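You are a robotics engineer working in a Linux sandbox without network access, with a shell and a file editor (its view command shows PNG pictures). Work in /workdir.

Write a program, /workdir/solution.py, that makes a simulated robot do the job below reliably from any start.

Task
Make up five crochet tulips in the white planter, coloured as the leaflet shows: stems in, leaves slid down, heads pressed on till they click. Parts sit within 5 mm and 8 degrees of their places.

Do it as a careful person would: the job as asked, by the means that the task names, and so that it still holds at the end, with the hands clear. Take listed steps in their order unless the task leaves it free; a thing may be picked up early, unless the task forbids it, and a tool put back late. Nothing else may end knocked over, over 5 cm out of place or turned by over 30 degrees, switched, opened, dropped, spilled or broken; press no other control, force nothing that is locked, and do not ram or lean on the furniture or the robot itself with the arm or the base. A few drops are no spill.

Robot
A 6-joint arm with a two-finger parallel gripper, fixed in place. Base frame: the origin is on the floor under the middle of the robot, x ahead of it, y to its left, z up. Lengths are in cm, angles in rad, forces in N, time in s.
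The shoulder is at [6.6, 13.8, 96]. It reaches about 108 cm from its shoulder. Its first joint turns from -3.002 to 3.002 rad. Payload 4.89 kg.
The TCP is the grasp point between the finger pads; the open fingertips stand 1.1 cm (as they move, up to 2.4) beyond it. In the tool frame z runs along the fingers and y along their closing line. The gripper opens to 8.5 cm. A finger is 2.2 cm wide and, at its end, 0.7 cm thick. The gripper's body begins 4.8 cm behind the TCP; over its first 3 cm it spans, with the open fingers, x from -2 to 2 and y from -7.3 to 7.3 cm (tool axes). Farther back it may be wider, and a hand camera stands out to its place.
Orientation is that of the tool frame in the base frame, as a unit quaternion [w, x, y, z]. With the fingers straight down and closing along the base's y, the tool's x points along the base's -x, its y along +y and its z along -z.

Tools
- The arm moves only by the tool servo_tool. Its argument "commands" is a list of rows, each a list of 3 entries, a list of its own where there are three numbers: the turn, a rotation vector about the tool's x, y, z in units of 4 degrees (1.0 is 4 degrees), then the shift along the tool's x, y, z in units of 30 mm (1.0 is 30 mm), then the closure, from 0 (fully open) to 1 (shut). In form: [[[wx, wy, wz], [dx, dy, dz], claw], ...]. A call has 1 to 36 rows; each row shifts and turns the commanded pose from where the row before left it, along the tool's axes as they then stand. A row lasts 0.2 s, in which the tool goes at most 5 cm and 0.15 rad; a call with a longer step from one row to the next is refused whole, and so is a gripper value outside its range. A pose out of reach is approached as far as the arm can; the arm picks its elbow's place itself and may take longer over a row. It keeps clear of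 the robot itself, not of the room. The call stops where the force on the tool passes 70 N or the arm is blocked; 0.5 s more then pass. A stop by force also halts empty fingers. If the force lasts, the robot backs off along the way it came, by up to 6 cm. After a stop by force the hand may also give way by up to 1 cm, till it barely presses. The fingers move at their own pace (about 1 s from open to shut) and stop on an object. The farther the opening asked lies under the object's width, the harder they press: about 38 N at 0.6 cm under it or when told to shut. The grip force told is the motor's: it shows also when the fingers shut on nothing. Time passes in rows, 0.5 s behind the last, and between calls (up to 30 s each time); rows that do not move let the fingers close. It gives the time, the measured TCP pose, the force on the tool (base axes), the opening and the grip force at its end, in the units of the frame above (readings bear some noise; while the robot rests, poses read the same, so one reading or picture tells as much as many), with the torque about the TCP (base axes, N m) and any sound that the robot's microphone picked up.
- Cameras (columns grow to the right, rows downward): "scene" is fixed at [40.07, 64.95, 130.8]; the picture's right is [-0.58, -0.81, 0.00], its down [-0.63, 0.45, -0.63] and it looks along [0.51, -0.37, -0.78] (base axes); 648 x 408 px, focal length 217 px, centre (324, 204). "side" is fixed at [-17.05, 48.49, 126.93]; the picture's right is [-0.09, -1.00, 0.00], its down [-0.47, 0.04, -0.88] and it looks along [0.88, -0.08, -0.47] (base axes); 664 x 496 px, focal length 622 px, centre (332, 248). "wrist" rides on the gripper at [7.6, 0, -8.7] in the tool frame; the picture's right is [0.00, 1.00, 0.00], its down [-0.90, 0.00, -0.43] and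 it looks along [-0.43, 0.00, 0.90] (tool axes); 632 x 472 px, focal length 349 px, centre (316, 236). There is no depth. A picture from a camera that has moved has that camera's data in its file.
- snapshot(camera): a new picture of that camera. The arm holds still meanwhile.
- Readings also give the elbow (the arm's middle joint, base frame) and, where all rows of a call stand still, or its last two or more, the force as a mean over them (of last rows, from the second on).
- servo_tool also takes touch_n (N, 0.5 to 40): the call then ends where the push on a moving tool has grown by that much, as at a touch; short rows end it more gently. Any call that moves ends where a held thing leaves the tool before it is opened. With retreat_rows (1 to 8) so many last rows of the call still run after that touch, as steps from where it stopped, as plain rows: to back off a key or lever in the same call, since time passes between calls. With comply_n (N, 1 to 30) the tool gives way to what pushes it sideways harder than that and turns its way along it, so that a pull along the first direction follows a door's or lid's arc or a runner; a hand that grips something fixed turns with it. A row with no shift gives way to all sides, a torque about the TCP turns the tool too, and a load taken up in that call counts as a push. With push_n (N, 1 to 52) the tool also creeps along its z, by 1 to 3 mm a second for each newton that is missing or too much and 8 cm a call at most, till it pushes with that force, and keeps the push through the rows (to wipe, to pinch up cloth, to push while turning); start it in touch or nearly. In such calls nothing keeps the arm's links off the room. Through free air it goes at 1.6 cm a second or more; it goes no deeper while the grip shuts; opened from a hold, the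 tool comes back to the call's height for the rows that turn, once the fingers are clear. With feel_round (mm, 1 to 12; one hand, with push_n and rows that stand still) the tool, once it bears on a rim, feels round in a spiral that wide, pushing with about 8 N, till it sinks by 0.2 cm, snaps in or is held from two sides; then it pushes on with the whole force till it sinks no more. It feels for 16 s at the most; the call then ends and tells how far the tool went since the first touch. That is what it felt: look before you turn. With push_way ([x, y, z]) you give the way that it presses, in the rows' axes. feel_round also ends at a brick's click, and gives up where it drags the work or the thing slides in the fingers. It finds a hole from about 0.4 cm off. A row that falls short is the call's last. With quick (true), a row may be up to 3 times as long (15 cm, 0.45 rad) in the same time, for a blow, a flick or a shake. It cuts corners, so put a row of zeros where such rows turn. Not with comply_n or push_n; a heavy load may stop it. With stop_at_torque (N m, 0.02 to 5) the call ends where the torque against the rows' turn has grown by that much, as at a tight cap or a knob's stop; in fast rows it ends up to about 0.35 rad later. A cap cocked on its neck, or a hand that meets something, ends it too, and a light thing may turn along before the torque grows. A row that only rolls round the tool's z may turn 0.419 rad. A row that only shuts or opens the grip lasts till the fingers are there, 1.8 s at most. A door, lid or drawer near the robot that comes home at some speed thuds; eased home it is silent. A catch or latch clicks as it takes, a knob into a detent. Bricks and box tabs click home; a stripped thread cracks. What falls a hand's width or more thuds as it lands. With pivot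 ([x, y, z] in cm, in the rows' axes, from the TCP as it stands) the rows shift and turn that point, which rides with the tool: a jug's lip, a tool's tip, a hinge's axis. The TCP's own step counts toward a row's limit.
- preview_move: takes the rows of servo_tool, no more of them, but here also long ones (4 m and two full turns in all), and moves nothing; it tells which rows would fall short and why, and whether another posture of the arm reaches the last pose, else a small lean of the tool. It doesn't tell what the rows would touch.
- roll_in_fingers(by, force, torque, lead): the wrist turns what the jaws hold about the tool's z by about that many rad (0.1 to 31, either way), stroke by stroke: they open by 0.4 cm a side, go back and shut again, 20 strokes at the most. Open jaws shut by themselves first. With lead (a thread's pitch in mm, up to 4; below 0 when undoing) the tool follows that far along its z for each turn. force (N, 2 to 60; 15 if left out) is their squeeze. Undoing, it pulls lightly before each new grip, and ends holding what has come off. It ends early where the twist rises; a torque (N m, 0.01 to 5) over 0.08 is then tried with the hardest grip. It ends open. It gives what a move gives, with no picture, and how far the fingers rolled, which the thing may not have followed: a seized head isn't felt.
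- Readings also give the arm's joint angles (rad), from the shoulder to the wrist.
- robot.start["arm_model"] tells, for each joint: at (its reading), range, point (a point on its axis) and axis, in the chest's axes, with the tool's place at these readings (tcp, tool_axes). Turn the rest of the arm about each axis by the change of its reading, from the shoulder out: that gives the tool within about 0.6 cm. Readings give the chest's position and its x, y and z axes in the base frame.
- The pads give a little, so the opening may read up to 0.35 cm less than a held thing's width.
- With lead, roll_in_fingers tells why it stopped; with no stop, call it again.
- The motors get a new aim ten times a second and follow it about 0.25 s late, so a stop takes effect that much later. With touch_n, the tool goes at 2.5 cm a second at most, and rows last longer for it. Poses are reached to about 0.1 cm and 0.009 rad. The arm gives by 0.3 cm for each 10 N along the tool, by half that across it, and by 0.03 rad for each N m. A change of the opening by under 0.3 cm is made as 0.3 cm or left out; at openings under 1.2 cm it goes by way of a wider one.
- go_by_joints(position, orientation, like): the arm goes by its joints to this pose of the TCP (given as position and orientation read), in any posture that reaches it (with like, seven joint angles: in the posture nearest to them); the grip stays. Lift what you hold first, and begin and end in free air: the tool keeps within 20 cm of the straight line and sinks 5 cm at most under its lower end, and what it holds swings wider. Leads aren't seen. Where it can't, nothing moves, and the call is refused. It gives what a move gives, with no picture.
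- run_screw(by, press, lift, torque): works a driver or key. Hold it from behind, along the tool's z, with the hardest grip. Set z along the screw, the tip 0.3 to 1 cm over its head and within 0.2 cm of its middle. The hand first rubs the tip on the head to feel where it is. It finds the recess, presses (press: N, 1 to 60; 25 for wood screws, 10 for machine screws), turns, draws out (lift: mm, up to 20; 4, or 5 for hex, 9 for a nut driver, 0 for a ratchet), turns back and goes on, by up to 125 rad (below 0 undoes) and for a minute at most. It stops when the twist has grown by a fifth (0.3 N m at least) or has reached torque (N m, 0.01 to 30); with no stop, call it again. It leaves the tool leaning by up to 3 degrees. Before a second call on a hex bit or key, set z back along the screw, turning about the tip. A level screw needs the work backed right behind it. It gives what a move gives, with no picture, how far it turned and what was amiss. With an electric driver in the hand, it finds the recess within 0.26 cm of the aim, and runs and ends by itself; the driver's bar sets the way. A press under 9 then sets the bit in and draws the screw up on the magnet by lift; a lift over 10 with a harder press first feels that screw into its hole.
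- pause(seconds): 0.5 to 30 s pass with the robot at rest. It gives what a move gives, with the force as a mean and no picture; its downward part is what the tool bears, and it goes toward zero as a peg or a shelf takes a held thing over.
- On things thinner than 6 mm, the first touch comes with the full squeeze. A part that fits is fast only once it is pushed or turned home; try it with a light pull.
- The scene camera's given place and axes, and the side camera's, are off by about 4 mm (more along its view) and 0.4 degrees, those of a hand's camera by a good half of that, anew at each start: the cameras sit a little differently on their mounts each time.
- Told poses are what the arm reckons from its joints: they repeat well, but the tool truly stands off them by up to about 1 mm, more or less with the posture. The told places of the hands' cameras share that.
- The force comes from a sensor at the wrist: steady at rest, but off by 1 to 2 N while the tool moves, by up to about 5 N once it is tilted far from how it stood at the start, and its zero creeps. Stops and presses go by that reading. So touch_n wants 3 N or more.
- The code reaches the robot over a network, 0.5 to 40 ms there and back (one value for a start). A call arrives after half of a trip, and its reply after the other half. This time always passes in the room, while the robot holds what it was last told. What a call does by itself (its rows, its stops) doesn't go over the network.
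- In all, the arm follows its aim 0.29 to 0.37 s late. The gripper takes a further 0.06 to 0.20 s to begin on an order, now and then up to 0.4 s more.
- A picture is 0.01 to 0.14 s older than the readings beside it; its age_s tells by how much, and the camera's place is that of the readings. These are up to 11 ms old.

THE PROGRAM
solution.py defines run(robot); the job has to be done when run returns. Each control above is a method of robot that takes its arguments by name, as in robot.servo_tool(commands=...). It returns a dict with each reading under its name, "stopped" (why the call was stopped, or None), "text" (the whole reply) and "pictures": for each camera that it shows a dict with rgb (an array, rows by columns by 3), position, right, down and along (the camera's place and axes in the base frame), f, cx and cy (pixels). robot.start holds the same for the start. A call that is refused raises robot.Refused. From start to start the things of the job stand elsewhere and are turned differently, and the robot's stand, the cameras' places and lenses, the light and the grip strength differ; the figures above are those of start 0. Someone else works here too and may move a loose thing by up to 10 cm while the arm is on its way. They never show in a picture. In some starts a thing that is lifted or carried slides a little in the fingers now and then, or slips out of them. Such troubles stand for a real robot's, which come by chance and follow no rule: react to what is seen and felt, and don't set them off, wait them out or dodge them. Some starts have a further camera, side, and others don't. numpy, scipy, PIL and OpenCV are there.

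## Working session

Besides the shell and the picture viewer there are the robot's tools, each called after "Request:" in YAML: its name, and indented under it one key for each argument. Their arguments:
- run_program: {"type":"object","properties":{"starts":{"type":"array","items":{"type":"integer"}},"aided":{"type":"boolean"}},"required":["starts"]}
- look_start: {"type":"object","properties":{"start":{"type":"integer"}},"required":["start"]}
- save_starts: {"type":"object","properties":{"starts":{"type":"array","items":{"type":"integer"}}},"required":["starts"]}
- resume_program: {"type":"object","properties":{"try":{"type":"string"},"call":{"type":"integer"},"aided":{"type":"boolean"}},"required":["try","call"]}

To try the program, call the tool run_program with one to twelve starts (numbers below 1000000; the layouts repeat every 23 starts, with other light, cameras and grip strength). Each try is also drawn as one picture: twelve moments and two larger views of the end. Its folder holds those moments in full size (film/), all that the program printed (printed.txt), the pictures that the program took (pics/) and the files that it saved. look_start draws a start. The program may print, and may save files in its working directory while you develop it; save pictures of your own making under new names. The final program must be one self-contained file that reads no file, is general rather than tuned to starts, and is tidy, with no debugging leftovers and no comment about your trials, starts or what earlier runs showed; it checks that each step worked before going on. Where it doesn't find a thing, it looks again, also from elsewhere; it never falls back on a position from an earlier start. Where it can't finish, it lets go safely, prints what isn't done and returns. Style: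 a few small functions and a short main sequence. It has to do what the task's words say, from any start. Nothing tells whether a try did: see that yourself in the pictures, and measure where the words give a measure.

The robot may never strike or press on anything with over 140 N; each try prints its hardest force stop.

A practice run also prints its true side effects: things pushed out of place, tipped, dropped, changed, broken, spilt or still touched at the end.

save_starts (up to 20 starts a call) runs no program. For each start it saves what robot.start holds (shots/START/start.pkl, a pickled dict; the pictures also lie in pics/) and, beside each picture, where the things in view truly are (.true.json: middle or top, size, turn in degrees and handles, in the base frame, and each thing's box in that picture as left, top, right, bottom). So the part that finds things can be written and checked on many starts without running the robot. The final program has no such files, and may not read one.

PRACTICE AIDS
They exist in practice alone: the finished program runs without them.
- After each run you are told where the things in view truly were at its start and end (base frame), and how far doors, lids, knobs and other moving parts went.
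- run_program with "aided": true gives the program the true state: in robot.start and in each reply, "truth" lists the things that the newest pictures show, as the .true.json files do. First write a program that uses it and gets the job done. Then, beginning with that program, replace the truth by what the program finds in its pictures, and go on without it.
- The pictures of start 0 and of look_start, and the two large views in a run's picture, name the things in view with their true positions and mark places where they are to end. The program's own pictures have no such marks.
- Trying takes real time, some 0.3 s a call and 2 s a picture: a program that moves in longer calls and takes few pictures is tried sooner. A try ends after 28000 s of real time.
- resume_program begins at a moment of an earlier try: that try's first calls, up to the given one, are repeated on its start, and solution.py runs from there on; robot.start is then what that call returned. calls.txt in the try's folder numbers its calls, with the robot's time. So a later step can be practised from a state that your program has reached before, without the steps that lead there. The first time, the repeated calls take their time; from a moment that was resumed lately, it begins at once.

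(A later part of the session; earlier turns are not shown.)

Request:
run_program:
  starts: [2,3,21]

```text
start 2: the program ran to its end; ended at 701 s after 363 calls; force stops 0; side effects: none; picture: runs/017_start2/film.png
truly, at the start (base frame, cm): white planter middle [49.5, -70.5, 76.7], turned -90.0 degrees; tulip stem middle [48.6, -46.2, 81.5], turned 178.0 degrees; leaf pair middle [34.6, -97.8, 78.1], turned 72.0 degrees; tulip stem middle [48.5, -51.4, 81.5], turned 178.0 degrees; leaf pair middle [57.5, -67.7, 78.1], turned 71.0 degrees; tulip stem middle [53.8, -46.3, 81.5], turned 178.0 degrees; leaf pair middle [37.4, -84.8, 79.5], turned 3.0 degrees; tulip stem middle [53.7, -51.5, 81.5], turned 178.0 degrees; leaf pair middle [41.8, -75.5, 78.1], turned 107.0 degrees; tulip stem middle [59.0, -49.1, 81.5], turned 178.0 degrees; leaf pair middle [51.7, -88.0, 78.1], turned -1.0 degrees; pink tulip head middle [31.1, -48.0, 75.8], turned 138.0 degrees; yellow tulip head middle [38.3, -61.9, 77.2], turned 11.0 degrees; red tulip head middle [34.7, -37.4, 75.8], turned -153.0 degrees; yellow tulip head middle [31.8, -56.6, 75.9], turned 178.0 degrees; pink tulip head middle [43.3, -39.8, 75.8], turned -21.0 degrees
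truly, at the end (base frame, cm): white planter middle [49.7, -70.5, 76.7], turned -91.0 degrees; tulip stem middle [49.7, -75.6, 82.7], turned 177.0 degrees; leaf pair middle [34.6, -97.8, 78.1], turned 72.0 degrees; tulip stem middle [49.6, -80.9, 82.7], turned 97.0 degrees; leaf pair middle [57.5, -67.7, 78.1], turned 71.0 degrees; tulip stem middle [49.8, -65.3, 82.7], turned 103.0 degrees; leaf pair middle [37.4, -84.8, 79.5], turned 3.0 degrees; tulip stem middle [42.6, -61.7, 74.4], turned -154.0 degrees; leaf pair middle [41.8, -75.5, 78.1], turned 107.0 degrees; tulip stem middle [49.7, -70.5, 82.7], turned 142.0 degrees; leaf pair middle [53.4, -35.3, 78.1], turned 70.0 degrees; pink tulip head middle [31.1, -48.0, 75.8], turned 138.0 degrees; yellow tulip head middle [38.3, -61.9, 77.2], turned 11.0 degrees; red tulip head middle [34.7, -37.4, 75.8], turned -153.0 degrees; yellow tulip head middle [31.8, -56.6, 75.9], turned 178.0 degrees; pink tulip head middle [43.3, -39.8, 75.8], turned -21.0 degrees

 left [0. 0. 0.] [-0.  0.  0.] [ 0. 16.]
Looking again: the stem has not stayed where it was put
  row stem [10.44  0.04  1.61] [ 0.1  -0.01 -1.69] 0.84 0.0
  row stem [5.19 0.05 1.61] [ 0.01 -0.07  3.03] 0.79 0.0
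  row stem [0.05 0.02 1.6 ] [ 0.04 -0.04 10.39] 0.81 0.0
  row stem [-5.16  0.03  1.6 ] [-0.01  0.08 -7.83] 0.82 0.0
  row stem [-10.31   0.08   1.6 ] [ 1.19 -0.31 -1.91] 0.03 0.35
STUDY pic 46 19 things; weakest [0.74 0.79 0.8 ]
Looking again: no grip gets a stem to its place
  row stem [10.47  0.07  1.63] [-0.09 -0.13  1.81] 0.84 0.0
  row stem [5.19 0.08 1.63] [-0.02 -0.21 -6.27] 0.78 0.0
  row stem [0.05 0.02 1.61] [-0.02 -0.03 -0.01] 0.82 0.0
  row stem [-5.17  0.01  1.61] [-0.    0.18 -5.08] 0.81 0.0
STUDY pic 56 19 things; weakest [0.75 0.78 0.81]
Looking again: no grip gets a stem to its place
  row stem [10.44  0.06  1.64] [ 0.04 -0.07 -6.84] 0.85 0.0
  row stem [5.18 0.1  1.64] [ 0.01 -0.25  1.53] 0.79 0.0
  row stem [0.03 0.03 1.62] [ 0.07 -0.08 -1.68] 0.82 0.0
  row stem [-5.18  0.02  1.62] [ 0.03  0.11 -2.99] 0.82 0.0
STUDY pic 66 19 things; weakest [0.75 0.79 0.82]
Looking again: no grip gets a stem to its place
  row stem [10.47  0.06  1.65] [-0.07 -0.08 -0.88] 0.85 0.0
  row stem [5.2  0.09 1.65] [-0.05 -0.24 -2.49] 0.79 0.0
  row stem [0.05 0.   1.63] [-0.08  0.05 -7.01] 0.81 0.0
  row stem [-5.16  0.01  1.63] [-0.08  0.15 -7.61] 0.82 0.0
STUDY pic 76 19 things; weakest [0.74 0.79 0.81]
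Looking again: no grip gets a stem to its place
  row stem [10.45  0.05  1.66] [-0.01 -0.02  2.23] 0.85 0.0
  row stem [5.19 0.06 1.66] [ 0.01 -0.07  4.19] 0.79 0.0
  row stem [0.05 0.01 1.64] [ -0.03   0.05 -12.17] 0.8 0.0
  row stem [-5.15  0.02  1.64] [-0.08  0.09 -1.63] 0.82 0.0
STUDY pic 86 19 things; weakest [0.75 0.79 0.8 ]
Looking again: no grip gets a stem to its place
  row stem [10.46  0.05  1.67] [-0.   -0.03  4.47] 0.83 0.0
  row stem [5.2  0.07 1.66] [ 0.02 -0.13  1.27] 0.78 0.0
  row stem [0.06 0.01 1.65] [-0.03  0.03  0.97] 0.8 0.0
  row stem [-5.15  0.03  1.65] [-0.09  0.06 -1.01] 0.82 0.0
STUDY pic 96 19 things; weakest [0.75 0.78 0.8 ]
Looking again: no grip gets a stem to its place
Not done: the stem of tulip 1.
Not done: the leaf of tulip 1.
Not done: the leaf of tulip 2.
Not done: the leaf of tulip 3.
Not done: the leaf of tulip 4.
Not done: the leaf of tulip 5.
Not done: the head of tulip 3.
Not done: the head of tulip 2.
Not done: the head of tulip 4.
Not done: the head of tulip 1.
Not done: the head of tulip 5.
END 701.2

start 3: the program ran to its end; ended at 1039 s after 537 calls; force stops 0; side effects: none; picture: runs/017_start3/film.png
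truly, at the start (base frame, cm): white planter middle [58.9, -62.8, 76.7], turned -90.0 degrees; tulip stem middle [57.6, -35.6, 81.5], turned 174.0 degrees; leaf pair middle [44.9, -62.7, 79.5], turned 13.0 degrees; tulip stem middle [57.0, -40.8, 81.5], turned 174.0 degrees; leaf pair middle [45.5, -72.5, 79.5], turned -143.0 degrees; tulip stem middle [62.8, -36.2, 81.5], turned 174.0 degrees; leaf pair middle [58.9, -82.8, 78.1], turned 98.0 degrees; tulip stem middle [62.2, -41.4, 81.5], turned 174.0 degrees; leaf pair middle [46.7, -80.6, 79.5], turned 76.0 degrees; tulip stem middle [67.6, -39.3, 81.5], turned 174.0 degrees; leaf pair middle [50.8, -86.7, 78.1], turned -164.0 degrees; pink tulip head middle [47.2, -36.5, 77.1], turned -90.0 degrees; yellow tulip head middle [47.2, -27.8, 75.8], turned 59.0 degrees; red tulip head middle [52.7, -27.9, 75.8], turned 94.0 degrees; yellow tulip head middle [67.8, -57.3, 75.8], turned 125.0 degrees; pink tulip head middle [42.4, -49.6, 75.8], turned 135.0 degrees
truly, at the end (base frame, cm): white planter middle [58.9, -62.8, 76.7], turned -90.0 degrees; tulip stem middle [58.8, -52.4, 82.7], turned -137.0 degrees; leaf pair middle [58.9, -67.9, 83.3], turned -1.0 degrees; tulip stem middle [58.9, -68.0, 82.7], turned 134.0 degrees; leaf pair middle [58.9, -73.3, 83.3], turned 179.0 degrees; tulip stem middle [59.0, -62.8, 82.7], turned -172.0 degrees; leaf pair middle [58.8, -52.4, 83.3], turned 2.0 degrees; tulip stem middle [58.9, -73.3, 82.7], turned 120.0 degrees; leaf pair middle [58.9, -62.8, 83.3], turned 1.0 degrees; tulip stem middle [58.9, -57.6, 82.7], turned -176.0 degrees; leaf pair middle [58.9, -57.6, 83.3], turned 179.0 degrees; pink tulip head middle [58.8, -73.3, 91.1], turned 177.0 degrees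; yellow tulip head middle [58.9, -68.0, 91.1], turned -163.0 degrees; red tulip head middle [59.0, -62.8, 91.1], turned 166.0 degrees; yellow tulip head middle [58.9, -57.6, 91.1], turned 146.0 degrees; pink tulip head middle [58.8, -52.4, 91.1], turned 90.0 degrees
4  -0.07   5.13] [ 0.01 -0.07  0.02] 0.92 0.01
  row head [-0.03  0.01 14.75] [-0.5  -0.28  4.72] 0.73 0.0
  row head [ 5.17  0.06 14.66] [-0.69 -0.39 -3.73] 0.75 0.0
  row head [-5.28  0.05 14.64] [ 0.74  0.07 -0.54] 0.71 0.0
  row head [10.48 -0.04 14.7 ] [-0.18 -1.56  1.28] 0.77 0.0
  row head [-10.51  -0.05  14.67] [ 0.32 -0.95 -2.68] 0.68 0.0
STUDY pic 117 19 things; weakest [0.32 0.38 0.43]
Looking again: no grip gets a stem to its place
  row stem [10.31  0.04  1.6 ] [ 0.6  -0.21 -0.76] 0.37 0.0
  row stem [ 5.68 -0.62  1.63] [ 1.26 -1.04 -1.37] 0.25 0.07
  row stem [0.35 0.18 1.66] [ 0.29 -2.93 -0.39] 0.44 0.0
  row stem [-5.23  0.05  1.6 ] [ 0.08 -0.15  1.58] 0.54 0.0
  row stem [-10.34  -0.1    1.59] [-0.55  0.26  3.35] 0.59 0.0
  row leaf [10.45 -0.04  5.2 ] [ 0.11 -0.03  0.23] 0.95 0.0
  row leaf [ 5.1  -0.02  5.15] [-0.01 -0.04  0.25] 0.87 0.0
  row leaf [-0.1   0.05  5.14] [ 0.32 -0.19  0.25] 0.85 0.0
  row leaf [-5.28 -0.    5.15] [-0.02 -0.11  0.25] 0.88 0.0
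  row leaf [-10.44  -0.07   5.13] [ 0.04 -0.08  0.09] 0.93 0.03
  row head [-0.02 -0.   14.73] [-0.75  0.41  0.1 ] 0.73 0.0
  row head [ 5.15  0.07 14.66] [-0.71 -0.43  0.96] 0.77 0.0
  row head [-5.27  0.04 14.65] [0.55 0.07 1.32] 0.74 0.0
  row head [10.45 -0.04 14.7 ] [ 0.02 -1.44  0.22] 0.77 0.0
  row head [-10.49  -0.06  14.67] [-0.23 -0.45 -0.13] 0.64 0.0
STUDY pic 127 19 things; weakest [0.25 0.37 0.44]
Looking again: no grip gets a stem to its place
  row stem [10.3   0.04  1.6 ] [ 0.75 -0.14 -2.37] 0.38 0.0
  row stem [ 6.1  -0.8   1.63] [-0.72 -0.38  0.29] 0.24 0.09
  row stem [0.4  0.06 1.66] [ 0.26 -2.36 -1.2 ] 0.4 0.0
  row stem [-5.23  0.07  1.6 ] [ 0.09 -0.14  1.63] 0.55 0.0
  row stem [-10.29  -0.1    1.59] [-0.81  0.32  4.03] 0.59 0.0
  row leaf [10.46 -0.04  5.18] [-0.   -0.07 -0.1 ] 0.95 0.01
  row leaf [ 5.12 -0.01  5.14] [-0.19 -0.13 -0.11] 0.86 0.0
  row leaf [-0.09  0.05  5.15] [ 0.17 -0.25 -0.13] 0.85 0.0
  row leaf [-5.26 -0.    5.15] [-0.1  -0.1  -0.11] 0.88 0.02
  row leaf [-10.44  -0.06   5.13] [ 0.07 -0.13 -0.04] 0.92 0.02
  row head [-0.02 -0.01 14.74] [-0.75  0.68  0.96] 0.74 0.0
  row head [ 5.17  0.04 14.67] [-1.   -0.    1.05] 0.75 0.0
  row head [-5.27  0.06 14.64] [ 0.58 -0.13  0.15] 0.72 0.0
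  row head [10.47 -0.03 14.7 ] [-0.15 -1.56 -0.88] 0.75 0.0
  row head [-10.47  -0.06  14.67] [-0.91 -0.42 -0.58] 0.68 0.0
STUDY pic 137 19 things; weakest [0.24 0.38 0.4 ]
Looking again: no grip gets a stem to its place
Not done: the stem of tulip 4.
END 1039.4

start 21: the program ran to its end; ended at 714 s after 333 calls; force stops 0; side effects: none; picture: runs/017_start21/film.png
truly, at the start (base frame, cm): white planter middle [22.8, -71.3, 76.7], turned -134.0 degrees; tulip stem middle [39.0, -54.3, 81.5], turned 144.0 degrees; leaf pair middle [35.3, -73.6, 78.1], turned 31.0 degrees; tulip stem middle [35.9, -58.5, 81.5], turned 144.0 degrees; leaf pair middle [23.4, -84.6, 78.1], turned -134.0 degrees; tulip stem middle [43.2, -57.4, 81.5], turned 144.0 degrees; leaf pair middle [7.8, -85.9, 78.1], turned 44.0 degrees; tulip stem middle [40.1, -61.6, 81.5], turned 144.0 degrees; leaf pair middle [-0.3, -74.4, 78.1], turned -6.0 degrees; tulip stem middle [45.9, -62.5, 81.5], turned 144.0 degrees; leaf pair middle [-8.5, -80.8, 78.1], turned 73.0 degrees; pink tulip head middle [14.9, -58.9, 75.8], turned -175.0 degrees; yellow tulip head middle [32.5, -81.6, 75.8], turned -83.0 degrees; red tulip head middle [47.1, -49.1, 75.8], turned -116.0 degrees; yellow tulip head middle [43.0, -44.0, 75.8], turned 94.0 degrees; pink tulip head middle [27.5, -43.7, 75.8], turned -77.0 degrees
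truly, at the end (base frame, cm): white planter middle [22.8, -71.3, 76.7], turned -134.0 degrees; tulip stem middle [26.5, -67.5, 82.7], turned -18.0 degrees; leaf pair middle [35.3, -73.6, 78.1], turned 31.0 degrees; tulip stem middle [30.1, -63.8, 82.7], turned 82.0 degrees; leaf pair middle [15.5, -78.6, 83.3], turned 135.0 degrees; tulip stem middle [22.8, -71.3, 82.7], turned 12.0 degrees; leaf pair middle [8.1, -85.7, 78.1], turned 41.0 degrees; tulip stem middle [15.5, -78.7, 82.7], turned 67.0 degrees; leaf pair middle [-0.3, -74.4, 78.1], turned -6.0 degrees; tulip stem middle [19.2, -75.0, 82.7], turned 65.0 degrees; leaf pair middle [-8.5, -80.8, 78.1], turned 73.0 degrees; pink tulip head middle [14.9, -58.9, 75.8], turned -175.0 degrees; yellow tulip head middle [32.5, -81.6, 75.8], turned -83.0 degrees; red tulip head middle [47.1, -49.1, 75.8], turned -116.0 degrees; yellow tulip head middle [43.0, -44.0, 75.8], turned 94.0 degrees; pink tulip head middle [27.5, -43.7, 75.8], turned -77.0 degrees
63] [ 0.05 -0.01 -1.69] 0.84 0.0
  row leaf [10.37 -0.11  5.17] [ 0.14 -0.06  0.17] 0.92 0.0
STUDY pic 64 19 things; weakest [0.68 0.8  0.81]
PLACE leaf 3 grip 41 [0.4  0.88 0.08] t 511.9
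 look leaf [  7.99 -85.77  75.36] [ 0.    0.01 -0.01] [ 0.88 85.  ]
 grasp 0.06 30.7 [-0.07 -0.01 -0.04] [-0.8, -2.0, 0.8]
Looking again: the fingers missed the leaf
  row stem [10.52  0.01  1.64] [-0.78  0.21 -0.53] 0.69 0.0
  row stem [5.29 0.05 1.63] [-0.16 -0.01 -1.  ] 0.81 0.0
  row stem [0.08 0.01 1.64] [-0.15 -0.07  3.78] 0.87 0.0
  row stem [-5.21  0.01  1.63] [-0.02 -0.12 -0.81] 0.83 0.0
  row stem [-10.4   -0.02   1.63] [-0.    0.04  5.52] 0.82 0.0
  row leaf [10.37 -0.11  5.17] [ 0.06 -0.04 -0.16] 0.92 0.0
STUDY pic 74 19 things; weakest [0.69 0.8  0.81]
PLACE leaf 3 grip 41 [0.4  0.89 0.08] t 571.4
 look leaf [  8.01 -85.79  75.34] [ 0.02  0.02 -0.01] [ 0.86 85.  ]
 grasp 0.06 31.4 [-0.   -0.01 -0.09] [-0.7, -2.1, 1.5]
Looking again: the fingers missed the leaf
  row stem [10.52  0.02  1.65] [-0.82  0.18 -1.58] 0.69 0.0
  row stem [5.27 0.06 1.64] [-0.1  -0.09 -5.11] 0.8 0.0
  row stem [ 0.06 -0.    1.64] [ 0.   -0.13 -1.82] 0.86 0.0
  row stem [-5.21  0.01  1.64] [-0.02 -0.13  0.19] 0.85 0.01
  row stem [-10.41  -0.01   1.63] [-0.02 -0.02 -3.72] 0.87 0.0
  row leaf [10.37 -0.1   5.15] [ 0.02 -0.08  0.05] 0.92 0.0
STUDY pic 84 19 things; weakest [0.69 0.8  0.82]
PLACE leaf 3 grip 41 [0.39 0.89 0.08] t 630.3
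 look leaf [  8.   -85.77  75.34] [ 0.    0.   -0.01] [ 0.88 85.  ]
 grasp 0.06 31.4 [-0.    0.02 -0.03] [-0.8, -1.8, 1.1]
Looking again: the fingers missed the leaf
  row stem [10.55  0.01  1.65] [-0.83  0.25 -0.27] 0.67 0.0
  row stem [5.3  0.06 1.64] [-0.18 -0.01  0.76] 0.8 0.0
  row stem [0.09 0.01 1.65] [-0.13 -0.08  0.97] 0.87 0.0
  row stem [-5.21  0.02  1.64] [-0.06 -0.16  1.33] 0.83 0.01
  row stem [-10.41  -0.01   1.64] [-0.07  0.02  3.17] 0.84 0.0
  row leaf [10.38 -0.11  5.15] [ 0.07 -0.08 -0.04] 0.92 0.0
STUDY pic 94 19 things; weakest [0.67 0.8  0.8 ]
PLACE leaf 3 grip 41 [0.39 0.88 0.08] t 690.3
 look leaf [  8.04 -85.76  75.34] [ 0.02  0.04 -0.01] [ 0.86 85.  ]
 grasp 0.06 30.9 [-0.    0.01 -0.08] [-0.3, -2.1, 1.1]
Looking again: the fingers missed the leaf
Not done: the leaf of tulip 1.
Not done: the leaf of tulip 2.
Not done: the leaf of tulip 3.
Not done: the leaf of tulip 4.
Not done: the head of tulip 3.
Not done: the head of tulip 2.
Not done: the head of tulip 4.
Not done: the head of tulip 1.
Not done: the head of tulip 5.
END 714.1
```

```bash
cd /workdir && grep -v '^  row' runs/017_start2/printed.txt | head -70
```

```text
STUDY pic 11 19 things; weakest [0.68 0.75 0.75]
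SHIFT leaf [ 51.71 -88.03  75.28] to [ 52.1  -37.72  80.03] 1.76 66 False
 look leaf [ 51.71 -88.03  75.28] [ 0.07 -0.01 -0.01] [ 0.88 65.  ]
 grasp 0.07 27.1 [0.03 0.1  0.09] [-1.6, 1.7, -1.7]
 load [-0.   -0.01 -0.05] [-0.48 -0.8  -0.38] [ 0.86 46.  ]
 down [-0.07  0.09 -0.08]
 left [-0.01  0.05 -0.05] [ 0.64 -0.03 -0.24] [ 0.89 67.  ]
PLACE stem 4 grip 19 [0.3  0.24 0.06] t 113.1
 look stem [ 48.49 -51.42  82.36] [ 0.02 -0.02 -0.  ] [ 0.65 14.  ]
 grasp 0.76 34.7 [ 0.01  0.03 -0.08] [0.6, 0.5, 0.2]
 load [-0.07  0.    0.08] [-0.   -0.52  0.02] [ 0.81 34.  ]
 mouth [ 0.02 -0.01  0.  ] [ 0.89 24.  ] [0.02 0.02 0.05]
 peck [0. 0.] [-0.05  0.01 -1.34] [-0.7, 1.1, 0.9] 
 home [ 0.03 -0.01  0.02] [-0.5, 1.0, 3.7] 
 left [ 0.01 -0.03 -0.  ] [0.17 0.27 3.26] [ 0.67 12.  ]
PLACE stem 3 grip 18 [0.23 0.29 0.  ] t 154.8
 look stem [ 48.63 -46.22  82.37] [ 0.02 -0.06 -0.  ] [ 0.81 29.  ]
 grasp 0.79 34.6 [-0.01 -0.05  0.03] [0.2, 0.0, 1.0]
 load [-0.09  0.    0.04] [ 0.02 -0.08  0.01] [ 0.9 86. ]
 mouth [ 0.01 -0.04  0.02] [ 0.89 25.  ] [0.02 0.02 0.05]
 peck [0. 0.] [-0.07 -0.02 -1.48] [0.4, -0.2, 0.8] 
 home [-0.   -0.03 -0.03] [0.3, 0.0, 1.3] 
 left [ 0.03 -0.04 -0.01] [-0.05  0.23  1.9 ] [ 0.73 27.  ]
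PLACE stem 2 grip 18 [0.23 0.23 0.  ] t 190.9
 look stem [ 58.96 -49.13  82.33] [-0.01  0.02 -0.  ] [ 0.81 29.  ]
 grasp 0.79 35.4 [-0.01 -0.03  0.17] [0.4, 0.1, 2.9]
 load [-0.13  0.   -0.1 ] [ 0.06 -0.29  0.02] [ 0.9 86. ]
 mouth [0.02 0.   0.01] [ 0.89 25.  ] [0.02 0.02 0.05]
 peck [0. 0.] [-0.07  0.   -0.42] [0.2, 0.2, 0.7] 
 peck [-0.09  0.08] [-0.08  0.01 -1.56] [0.9, 0.1, 0.6] 
 home [ 0.05 -0.04 -0.04] [0.0, -0.1, 1.4] 
 left [ 0.02 -0.02 -0.02] [0.23 0.37 3.36] [ 0.73 27.  ]
PLACE stem 1 grip 18 [0.23 0.23 0.  ] t 229.4
 look stem [ 53.84 -46.36  82.36] [-0.   -0.05 -0.  ] [ 0.84 29.  ]
 grasp 0.79 34.4 [-0.02 -0.03 -0.05] [0.3, -0.4, 0.6]
 load [-0.11  0.    0.13] [-0.01 -0.81  0.01] [ 0.91 86.  ]
 mouth [-0.   -0.02 -0.  ] [ 0.89 24.  ] [0.02 0.02 0.05]
 peck [0. 0.] [-0.09  0.05 -1.43] [0.1, 0.4, 0.7] 
 home [-0.    0.06 -0.02] [0.6, -0.5, 1.4] 
 left [-0.01 -0.02 -0.01] [ 0.13  0.46 -3.22] [ 0.69 26.  ]
PLACE stem 0 grip 18 [0.23 0.23 0.  ] t 269.7
 look stem [ 53.53 -51.58  84.21] [-0.1 -0.   0. ] [ 0.47 33.  ]
 grasp 0.79 34.6 [ 0.01  0.01 -0.07] [0.1, -0.2, 0.6]
 load [0.06 0.02 0.02] [ 1.19  1.9  -0.05] [ 0.7 97. ]
 mouth [-0.01 -0.01 -0.01] [ 0.89 24.  ] [0.02 0.02 0.05]
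 peck [0. 0.] [-0.32 -0.62  1.68] [0.0, -0.7, 1.2] 
 peck [-0.09  0.08] [0.1  0.33 1.49] [0.1, -0.7, 1.2] 
 peck [ 0.01 -0.17] [-0.08 -0.17  1.45] [0.6, -0.3, 1.1] 
 peck [0.13 0.16] [0.13 0.17 1.44] [-0.1, -0.4, 0.7] 
 peck [-0.24 -0.04] [-0.33 -0.05  1.66] [0.8, -0.1, 0.9] 
 peck [ 0.23 -0.14] [ 0.2  -0.15  1.48] [0.5, -0.3, 0.7] 
 peck [-0.08  0.28] [-0.16  0.28  1.46] [0.7, -0.2, 0.7] 
 peck [-0.15 -0.28] [-0.16 -0.2   1.49] [0.3, -0.2, 0.9] 
 peck [0.32 0.12] [0.38 0.02 1.48] [0.2, -0.3, 0.9] 
 peck [-0.33  0.14] [-0.35  0.16  1.66] [0.8, -0.4, 0.9] 
 peck [ 0.16 -0.34] [ 0.07 -0.35  1.46] [0.6, -0.7, 1.2] 
 peck [0.12 0.38] [0.14 0.34 1.46] [0.2, -0.2, 0.9] 
 peck [-0.36 -0.21] [-0.38 -0.17  1.68] [1.1, -0.1, 0.7] 
 peck [ 0.42 -0.09] [ 0.46 -0.14  1.47] [0.4, -0.3, 0.6] 
 peck [-0.26  0.37] [-0.22  0.47  1.47] [0.7, -0.4, 0.5] 
 peck [-0.06 -0.46] [-0.04 -0.48  1.46] [0.1, 0.0, 1.3] 
 peck [0.37 0.31] [0.3  0.27 1.45] [0.6, -0.6, 0.9] 
 peck [-0.49  0.02] [-0.54 -0.    1.74] [0.5, -0.2, 1.0] 
 load [-0.75  0.09 -0.25] [ -0.43 -13.67  -0.26] [ 0.64 64.  ]
  slid [ 0.11  0.08 -1.61] [ -0.53 -15.68  -0.63] 0.75
 mouth [-0.02 -0.01  0.01] [ 0.89 25.  ] [0.02 0.02 0.05]
 peck [0. 0.] [-0.04  0.12 -0.01] [-0.9, 0.5, -0.1] 
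 peck [-0.12  0.11] [-0.16  0.1  -0.19] [-0.7, 0.8, -0.1] 
 peck [ 0.02 -0.24] [ 0.   -0.25 -0.25] [-1.4, 1.0, -0.4] 
 peck [0.18 0.23] [ 0.13  0.28 -0.11] [-0.3, 0.5, -0.2] 
```

View /workdir/runs/017_start2/film.png

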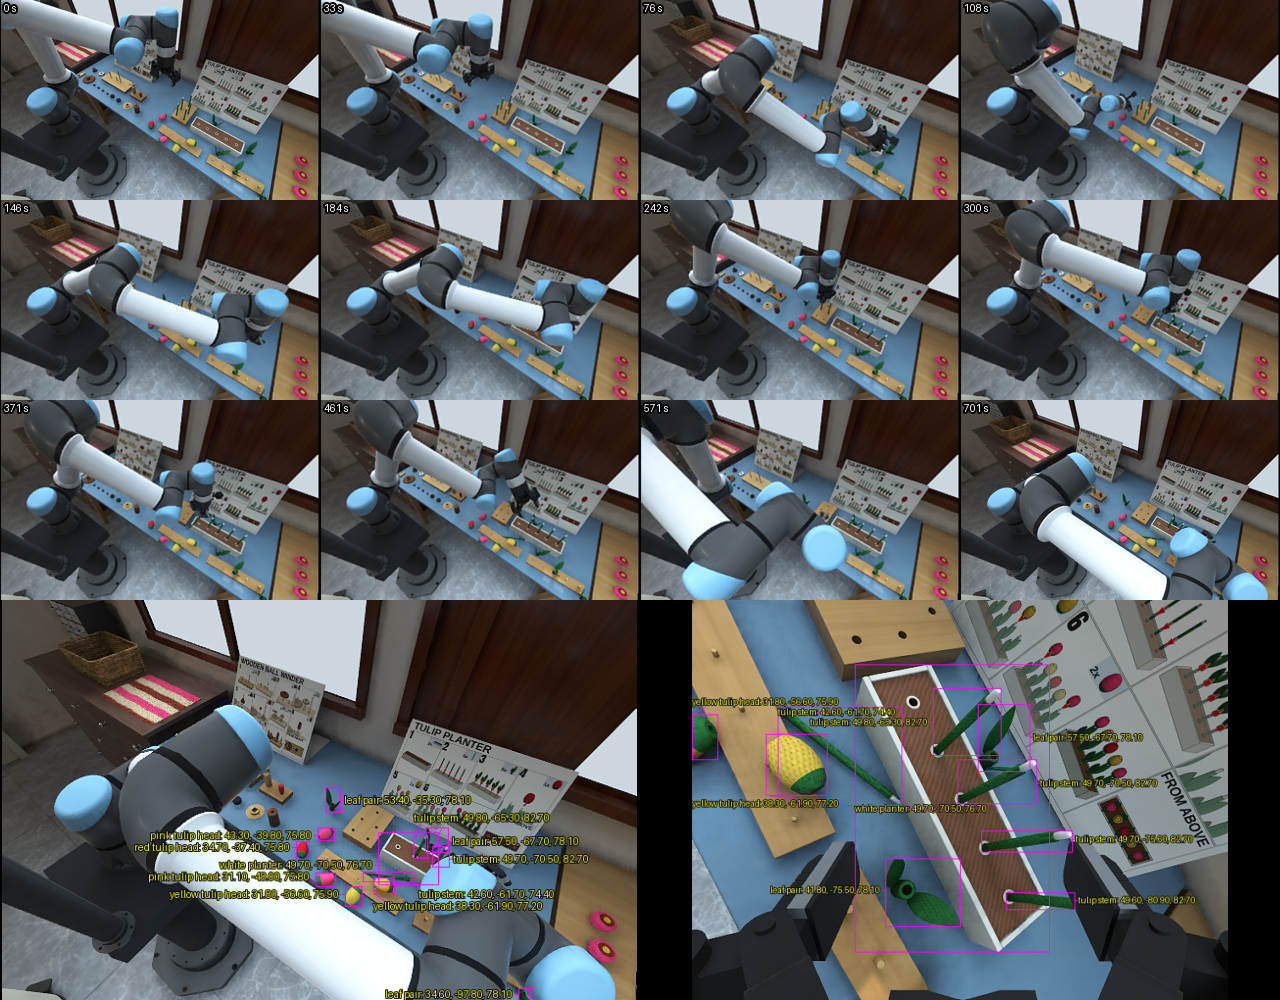

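```bash
cd /workdir && grep -v '^  row' runs/017_start21/printed.txt | cut -c1-200 | head -90
```

```text
STUDY pic 10 19 things; weakest [0.75 0.82 0.83]
PLACE stem 4 grip 18 [0.23 0.24 0.  ] t 43.2
 look stem [ 40.18 -61.56  82.45] [ 0.05  0.02 -0.  ] [ 0.7 30. ]
 grasp 0.8 39.2 [ 0.   -0.1   0.05] [-0.1, 0.0, 0.5]
 load [-0.09 -0.   -0.02] [-0.02 -0.34 -0.03] [ 0.84 84.  ]
 mouth [-0.02 -0.05  0.02] [ 0.89 24.  ] [0.02 0.02 0.05]
 peck [0. 0.] [-0.06  0.   -0.38] [0.2, 0.0, 0.5] 
 peck [-0.09  0.08] [-0.12  0.03 -1.36] [-0.1, -0.3, 0.8] 
 home [0.02 0.02 0.03] [0.0, -0.3, 0.9] 
 left [-0.04 -0.06 -0.02] [ 0.32  0.28 -2.81] [ 0.7 27. ]
PLACE stem 3 grip 18 [0.23 0.24 0.  ] t 93.9
 look stem [ 45.92 -62.5   82.47] [-0.01 -0.02 -0.  ] [ 0.79 30.  ]
 grasp 0.8 38.8 [ 0.09  0.13 -0.08] [-0.3, -0.4, 0.7]
 load [-0.07 -0.    0.05] [ 0.02 -0.92 -0.06] [ 0.95 82.  ]
 mouth [-0.04 -0.05 -0.02] [ 0.9 26. ] [0.02 0.02 0.05]
 peck [0. 0.] [ 0.01  0.01 -1.54] [0.5, 0.8, 1.0] 
 home [-0.05 -0.07  0.16] [-0.4, -0.4, 0.8] 
 left [-0.03 -0.06 -0.02] [ 0.38 -0.28  2.78] [ 0.79 26.  ]
PLACE stem 2 grip 18 [0.23 0.25 0.  ] t 138.9
 look stem [ 43.21 -57.36  82.44] [ 0.03 -0.02 -0.  ] [ 0.85 30.  ]
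 grasp 0.8 39.4 [ 0.02 -0.09  0.05] [-0.4, -0.1, 1.0]
 load [-0.1 -0.   0. ] [ 0.02 -0.83 -0.06] [ 0.96 82.  ]
 mouth [-0.04 -0.04 -0.03] [ 0.9 26. ] [0.02 0.02 0.05]
 peck [0. 0.] [-0.07  0.06 -1.5 ] [-0.5, -0.2, 0.3] 
 home [-0.02 -0.03  0.1 ] [0.8, -1.1, 0.7] 
 left [ 0.06 -0.08 -0.01] [ 0.89  0.75 -2.54] [ 0.74 28.  ]
PLACE stem 1 grip 18 [0.23 0.25 0.  ] t 189.5
 look stem [ 39.05 -54.32  82.43] [-0.01  0.02 -0.  ] [ 0.85 31.  ]
 grasp 0.8 38.2 [-0.08 -0.09  0.06] [0.0, 0.0, 0.5]
 load [-0.01 -0.   -0.06] [-0.01 -0.33 -0.06] [ 0.97 84.  ]
 mouth [-0.05 -0.03  0.02] [ 0.9 26. ] [0.02 0.02 0.05]
 peck [0. 0.] [ 0.06  0.07 -1.48] [-0.5, -0.7, 0.6] 
 home [0.01 0.06 0.03] [-0.9, -0.2, 1.0] 
 left [-0.03 -0.05 -0.01] [ 0.53 -0.01 -3.04] [ 0.8 27. ]
PLACE stem 0 grip 18 [0.23 0.24 0.  ] t 238.3
 look stem [ 35.95 -58.5   82.46] [ 0.02 -0.   -0.  ] [ 0.65 31.  ]
 grasp 0.8 39.4 [ 0.   -0.04  0.07] [-0.2, -0.7, 0.5]
 load [-0.11 -0.01  0.07] [-0.06 -0.27 -0.06] [ 0.9 84. ]
 mouth [ 0.   -0.04  0.03] [ 0.89 24.  ] [0.02 0.02 0.05]
 peck [0. 0.] [ 0.04 -0.01 -0.14] [-0.8, -0.6, 0.6] 
 peck [-0.09  0.08] [-0.18  0.05 -1.44] [-0.4, -0.5, 0.7] 
 home [ 0.02  0.01 -0.06] [-0.7, 0.1, 4.9] 
 left [-0.05  0.06  0.01] [-0.49 -0.16 -2.71] [ 0.73 27.  ]
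PLACE leaf 4 grip 41 [0.39 1.   0.08] t 282.7
 look leaf [ 23.43 -84.62  75.34] [-0.01  0.   -0.01] [ 0.82 85.  ]
 grasp 0.19 32.4 [ 0.03 -0.06  0.07] [-0.2, -2.5, 3.4]
 load [-0.01  0.07 -0.01] [-3.07 -1.48 -3.88] [  0.94 219.  ]
 mouth [-0.04 -0.05  0.02] [ 0.78 60.  ] [0.01 0.03 0.04]
 peck [0. 0.] [ 0.04  0.03 -1.33] [-1.1, -1.7, 0.6] 
 peck [-0.04  0.04] [-0.03  0.03 -1.32] [-1.0, -1.9, -0.1] 
 peck [ 0.01 -0.08] [-0.01 -0.05 -2.27] [-1.3, -1.7, -0.5] 
 home [-0.1   0.07 -0.16] [-1.9, -1.0, 1.5] 
 left [-0.08  0.1  -0.02] [-0.8  -0.61  1.76] [ 0.85 85.  ]
PLACE leaf 3 grip 41 [0.43 0.93 0.08] t 336.0
 look leaf [  7.87 -85.9   75.37] [-0.01  0.02 -0.01] [ 0.82 85.  ]
 grasp 0.06 30.9 [-0.05 -0.04  0.02] [0.1, -1.4, 1.6]
Looking again: the fingers missed the leaf
STUDY pic 44 19 things; weakest [0.68 0.81 0.81]
PLACE leaf 3 grip 41 [0.41 0.88 0.08] t 391.7
 look leaf [  7.89 -85.89  75.34] [ 0.03  0.03 -0.01] [ 0.88 85.  ]
 grasp 0.06 30.3 [ 0.04  0.01 -0.07] [-0.5, -1.7, 1.0]
Looking again: the fingers missed the leaf
STUDY pic 54 19 things; weakest [0.7  0.8  0.81]
PLACE leaf 3 grip 41 [0.41 0.89 0.08] t 451.6
 look leaf [  7.99 -85.79  75.35] [ 0.03  0.02 -0.01] [ 0.89 85.  ]
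 grasp 0.06 31.1 [-0.11  0.05 -0.13] [-0.3, -1.6, 0.8]
Looking again: the fingers missed the leaf
STUDY pic 64 19 things; weakest [0.68 0.8  0.81]
PLACE leaf 3 grip 41 [0.4  0.88 0.08] t 511.9
 look leaf [  7.99 -85.77  75.36] [ 0.    0.01 -0.01] [ 0.88 85.  ]
 grasp 0.06 30.7 [-0.07 -0.01 -0.04] [-0.8, -2.0, 0.8]
Looking again: the fingers missed the leaf
STUDY pic 74 19 things; weakest [0.69 0.8  0.81]
PLACE leaf 3 grip 41 [0.4  0.89 0.08] t 571.4
 look leaf [  8.01 -85.79  75.34] [ 0.02  0.02 -0.01] [ 0.86 85.  ]
 grasp 0.06 31.4 [-0.   -0.01 -0.09] [-0.7, -2.1, 1.5]
Looking again: the fingers missed the leaf
STUDY pic 84 19 things; weakest [0.69 0.8  0.82]
PLACE leaf 3 grip 41 [0.39 0.89 0.08] t 630.3
 look leaf [  8.   -85.77  75.34] [ 0.    0.   -0.01] [ 0.88 85.  ]
 grasp 0.06 31.4 [-0.    0.02 -0.03] [-0.8, -1.8, 1.1]
Looking again: the fingers missed the leaf
STUDY pic 94 19 things; weakest [0.67 0.8  0.8 ]
PLACE leaf 3 grip 41 [0.39 0.88 0.08] t 690.3
 look leaf [  8.04 -85.76  75.34] [ 0.02  0.04 -0.01] [ 0.86 85.  ]
 grasp 0.06 30.9 [-0.    0.01 -0.08] [-0.3, -2.1, 1.1]
Looking again: the fingers missed the leaf
Not done: the leaf of tulip 1.
Not done: the leaf of tulip 2.
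Not done: the leaf of tulip 3.
```

```bash
cd /workdir && grep -v '^  row' runs/017_start3/printed.txt | cut -c1-160 | sed -n '30,140p'
```

```text
 mouth [ 0.02 -0.01  0.02] [ 0.89 25.  ] [0.02 0.02 0.05]
 peck [0. 0.] [-0.1  -0.03 -0.36] [-0.6, -0.5, -0.2] 
 peck [-0.09  0.08] [ 0.1   0.09 -0.07] [0.3, 0.0, 0.3] 
 peck [ 0.01 -0.17] [-0.05 -0.15 -1.52] [-1.3, 0.3, 1.1] 
 home [0.04 0.03 0.05] [0.1, 0.1, 0.8] 
 left [ 0.04 -0.08 -0.  ] [ 0.23  0.28 -8.07] [ 0.71 28.  ]
PLACE stem 0 grip 18 [0.23 0.23 0.  ] t 212.0
 look stem [ 57.55 -35.63  82.53] [-0.02  0.01 -0.  ] [ 0.82 31.  ]
 grasp 0.79 43.7 [-0.01  0.02  0.01] [-0.1, 0.3, 0.0]
 load [-0.11 -0.01  0.12] [ 0.03 -0.76 -0.02] [ 0.93 86.  ]
 mouth [ 0.02 -0.02  0.01] [ 0.89 25.  ] [0.02 0.02 0.05]
 peck [0. 0.] [-0.02  0.02 -1.51] [-0.7, -0.4, 0.5] 
 home [-0.   -0.02  0.01] [-0.1, -0.4, 0.5] 
 left [ 0.   -0.02 -0.01] [-0.22  0.01 -5.97] [ 0.74 28.  ]
PLACE leaf 4 grip 41 [0.39 0.77 0.08] t 246.5
 look leaf [ 45.49 -72.51  76.74] [ 0.05 -0.02 -0.01] [ 0.79 88.  ]
 grasp 0.17 37.1 [-0.06  0.01  0.06] [0.4, 1.9, 0.5]
 load [ 0.05  0.03 -0.05] [-2.48 -1.37 -4.25] [  0.95 224.  ]
 mouth [ 0.1  -0.1   0.04] [ 0.81 61.  ] [0.02 0.03 0.04]
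 peck [0. 0.] [-0.03 -0.12 -2.39] [0.1, 1.3, 0.2] 
 home [-0.04 -0.11 -0.21] [-0.9, 2.4, 3.8] 
 left [-0.04 -0.17  0.01] [-0.02 -0.83  1.71] [ 0.79 88.  ]
PLACE leaf 3 grip 41 [0.41 0.82 0.08] t 286.4
 look leaf [ 44.84 -62.71  76.72] [ 0.04 -0.04 -0.01] [ 0.79 88.  ]
 grasp 0.07 35.6 [-0.    0.    0.01] [0.4, 1.8, 0.6]
 load [-0.06  0.03  0.05] [-1.08 -0.8   0.07] [  0.85 222.  ]
 mouth [ 0.12 -0.06  0.02] [ 0.75 61.  ] [0.02 0.03 0.04]
 peck [0. 0.] [-0.08  0.11 -1.27] [0.4, 1.8, 1.6] 
 peck [-0.04  0.04] [ 0.01  0.09 -1.3 ] [0.5, 1.7, 1.4] 
 peck [ 0.01 -0.08] [ 0.01 -0.07 -2.23] [0.2, 1.9, 0.4] 
 home [ 0.06  0.06 -0.16] [-0.2, 1.9, 2.6] 
 left [-0.    0.04 -0.06] [0.48 0.15 0.28] [ 0.85 88.  ]
PLACE leaf 2 grip 1 [0.39 0.7  0.08] t 331.6
 look leaf [ 46.7  -80.68  76.79] [ 0.01  0.   -0.01] [ 0.88 55.  ]
 grasp 0.2 37.3 [ 0.04 -0.03  0.02] [-0.1, 1.9, 0.4]
 load [-0.09  0.1   0.11] [ 1.41  0.2  -1.63] [  0.89 138.  ]
 mouth [ 0.1  -0.05  0.03] [ 0.7 37. ] [0.02 0.02 0.05]
 peck [0. 0.] [-0.03  0.09 -2.2 ] [-0.9, -0.7, 0.3] 
 home [ 0.01  0.07 -0.25] [-1.0, -0.6, 0.2] 
 left [ 0.07  0.1  -0.09] [-0.06  0.48  0.25] [ 0.78 51.  ]
PLACE leaf 1 grip 41 [0.39 0.77 0.08] t 385.3
 look leaf [ 50.79 -86.66  75.33] [ 0.03 -0.09 -0.01] [ 0.81 86.  ]
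 grasp 0.17 36.7 [-0.02  0.01 -0.02] [0.3, 1.9, 0.7]
 load [0.05 0.05 0.05] [-2.94 -1.47 -4.18] [  0.87 224.  ]
 mouth [ 0.04 -0.08  0.05] [ 0.75 61.  ] [0.02 0.03 0.04]
 peck [0. 0.] [-0.01 -0.   -1.4 ] [0.5, 1.8, 1.4] 
 peck [-0.04  0.04] [-0.04 -0.03 -2.26] [0.3, 1.9, 0.3] 
 home [ 0.   -0.03 -0.24] [0.9, 0.6, 1.0] 
 left [-0.08  0.02 -0.03] [-0.04 -0.48  1.74] [ 0.83 87.  ]
PLACE leaf 0 grip 7 [0.97 1.46 0.22] t 438.2
 look leaf [ 58.94 -82.84  75.41] [ 0.02 -0.   -0.01] [ 0.81 72.  ]
 grasp 0.2 36.8 [-0.04 -0.04  0.  ] [0.8, 3.2, 0.7]
 load [-0.   -0.02  0.02] [ 0.21 -1.28  0.42] [ 0.9 70. ]
 mouth [0.05 0.01 0.01] [ 0.6 27. ] [0.02 0.03 0.06]
 peck [0. 0.] [-0.06 -0.01 -2.1 ] [0.4, 1.2, 0.8] 
 home [-0.01  0.01 -0.15] [0.4, 0.5, 2.8] 
 left [-0.08 -0.05 -0.03] [ 0.46  0.67 -1.09] [ 0.76 73.  ]
PLACE head 2 grip 9 [0.77 0.38 0.07] t 489.8
 look head [ 52.7  -27.85  75.76] [ 0.02 -0.01 -0.02] [ 0.95 57.  ]
 grasp 3.53 43.5 [ 0.03  0.   -0.  ] [-0.1, -1.8, 1.0]
 load [ 0.03  0.03 -0.05] [0.21 0.38 0.13] [  0.94 128.  ]
 mouth [ 0.2  -0.02  0.04] [  0.46 123.  ] [0.03 0.02 0.02]
 peck [0. 0.] [0.01 0.03 0.07] [1.4, 3.8, 1.4] 
 peck [-0.09  0.08] [-0.11  0.03 -0.8 ] [1.5, 3.7, 1.4] 
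 press 6 [ 0.11 -0.12  0.08] [0.8, 2.8, 0.1] snap
 left [ 0.2  -0.04  0.14] [  0.12   0.66 -13.11] [ 0.79 58.  ]
PLACE head 3 grip 9 [0.52 0.75 0.07] t 548.8
 look head [ 47.25 -27.76  75.86] [ 0.    0.01 -0.03] [ 0.83 56.  ]
 grasp 3.53 44.6 [ 0.15  0.02 -0.02] [0.3, -0.2, 0.7]
 load [-0.11  0.02  0.09] [ 0.76  0.5  -0.72] [  0.89 140.  ]
 mouth [0.03 0.08 0.08] [  0.53 126.  ] [0.03 0.02 0.02]
 peck [0. 0.] [ 0.02  0.04 -0.78] [0.9, 1.7, 0.9] 
 press 6 [-0.02 -0.    0.15] [0.8, 1.4, 2.7] 
 press 12 [ 0.01 -0.02  0.01] [1.0, 0.9, 2.3] snap
 left [0.19 0.12 0.09] [-1.03 -0.26 -0.85] [ 0.87 57.  ]
SHIFT head [ 67.8  -57.17  75.75] to [ 61.56 -26.41  77.26] 1.85 5 False
 look head [ 67.8  -57.17  75.75] [ 0.02 -0.1   0.01] [ 0.94 59.  ]
 grasp 3.43 44.0 [-0.01 -0.01  0.02] [0.4, -0.1, 1.1]
 load [ 0.11 -0.02 -0.16] [0.18 0.91 0.73] [ 0.88 65.  ]
 down [-0.04 -0.04  0.07]
 left [-0.11 -0.08  0.03] [-0.07 -0.3   0.82] [ 0.92 59.  ]
PLACE head 1 grip 9 [0.45 0.39 0.07] t 626.9
 look head [ 61.6  -26.49  75.79] [-0.01 -0.03 -0.02] [ 0.93 58.  ]
 grasp 3.43 43.7 [-0.03  0.02  0.04] [0.3, 1.6, 0.8]
 load [ 0.05 -0.   -0.06] [-0.28 -0.04  0.53] [  0.88 128.  ]
 mouth [-0.05  0.11  0.08] [  0.6 138. ] [0.02 0.02 0.02]
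 peck [0. 0.] [ 0.02  0.01 -0.65] [1.4, 3.5, 0.8] 
 press 6 [-0.03  0.09  0.07] [1.1, 3.3, 1.8] snap
 left [ 0.09 -0.03  0.13] [-0.57  0.25  0.97] [ 0.9 57. ]
PLACE head 4 grip 9 [0.52 0.75 0.07] t 661.2
 look head [ 47.24 -36.48  77.14] [-0.02 -0.01 -0.01] [ 0.93 57.  ]
 grasp 3.56 43.3 [-0.06 -0.06 -0.05] [0.9, 2.3, 1.2]
 load [0.12 0.   0.12] [0.18 2.3  0.15] [  0.81 151.  ]
 mouth [-0.14 -0.25  0.1 ] [  0.42 134.  ] [0.03 0.02 0.02]
 peck [0. 0.] [ 0.03 -0.08 -0.74] [1.4, 2.3, 0.7] 
 press 6 [-0.   -0.13  0.13] [1.2, 2.0, 2.3] 
 press 12 [-0.09 -0.1  -0.  ] [0.9, 2.5, 3.1] snap
 left [ 0.2  -0.    0.14] [-0.13  0.26 -3.36] [ 0.9 58. ]
SHIFT head [ 42.38 -49.66  75.77] to [ 61.95 -26.41  77.21] 2.62 3 False
 look head [ 42.38 -49.66  75.77] [ 0.02  0.03 -0.02] [ 0.84 59.  ]
 grasp 3.53 43.7 [ 0.07 -0.07  0.07] [0.5, 1.3, 3.8]
 load [ 0.02 -0.   -0.14] [ 0.11 -0.01 -0.16] [ 0.7 71. ]
 down [ 0.02 -0.07  0.13]
 left [-0.05 -0.21 -0.02] [-0.   -0.73 -0.83] [ 0.87 58.  ]
PLACE head 0 grip 9 [0.46 0.4  0.07] t 741.7
 look head [ 61.65 -26.62  75.74] [0.04 0.01 0.02] [ 0.93 58.  ]
 grasp 3.46 43.7 [-0.    0.08 -0.  ] [0.8, 1.4, 0.9]
 load [-0.04 -0.05  0.1 ] [-0.53  1.19  0.2 ] [  0.91 135.  ]
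 mouth [-0.05 -0.05  0.07] [  0.59 136.  ] [0.02 0.02 0.02]
 peck [0. 0.] [ 0.01 -0.02 -0.67] [1.5, 3.4, 0.8] 
 press 6 [-0.05  0.04  0.02] [1.8, 3.9, 1.9] snap
```

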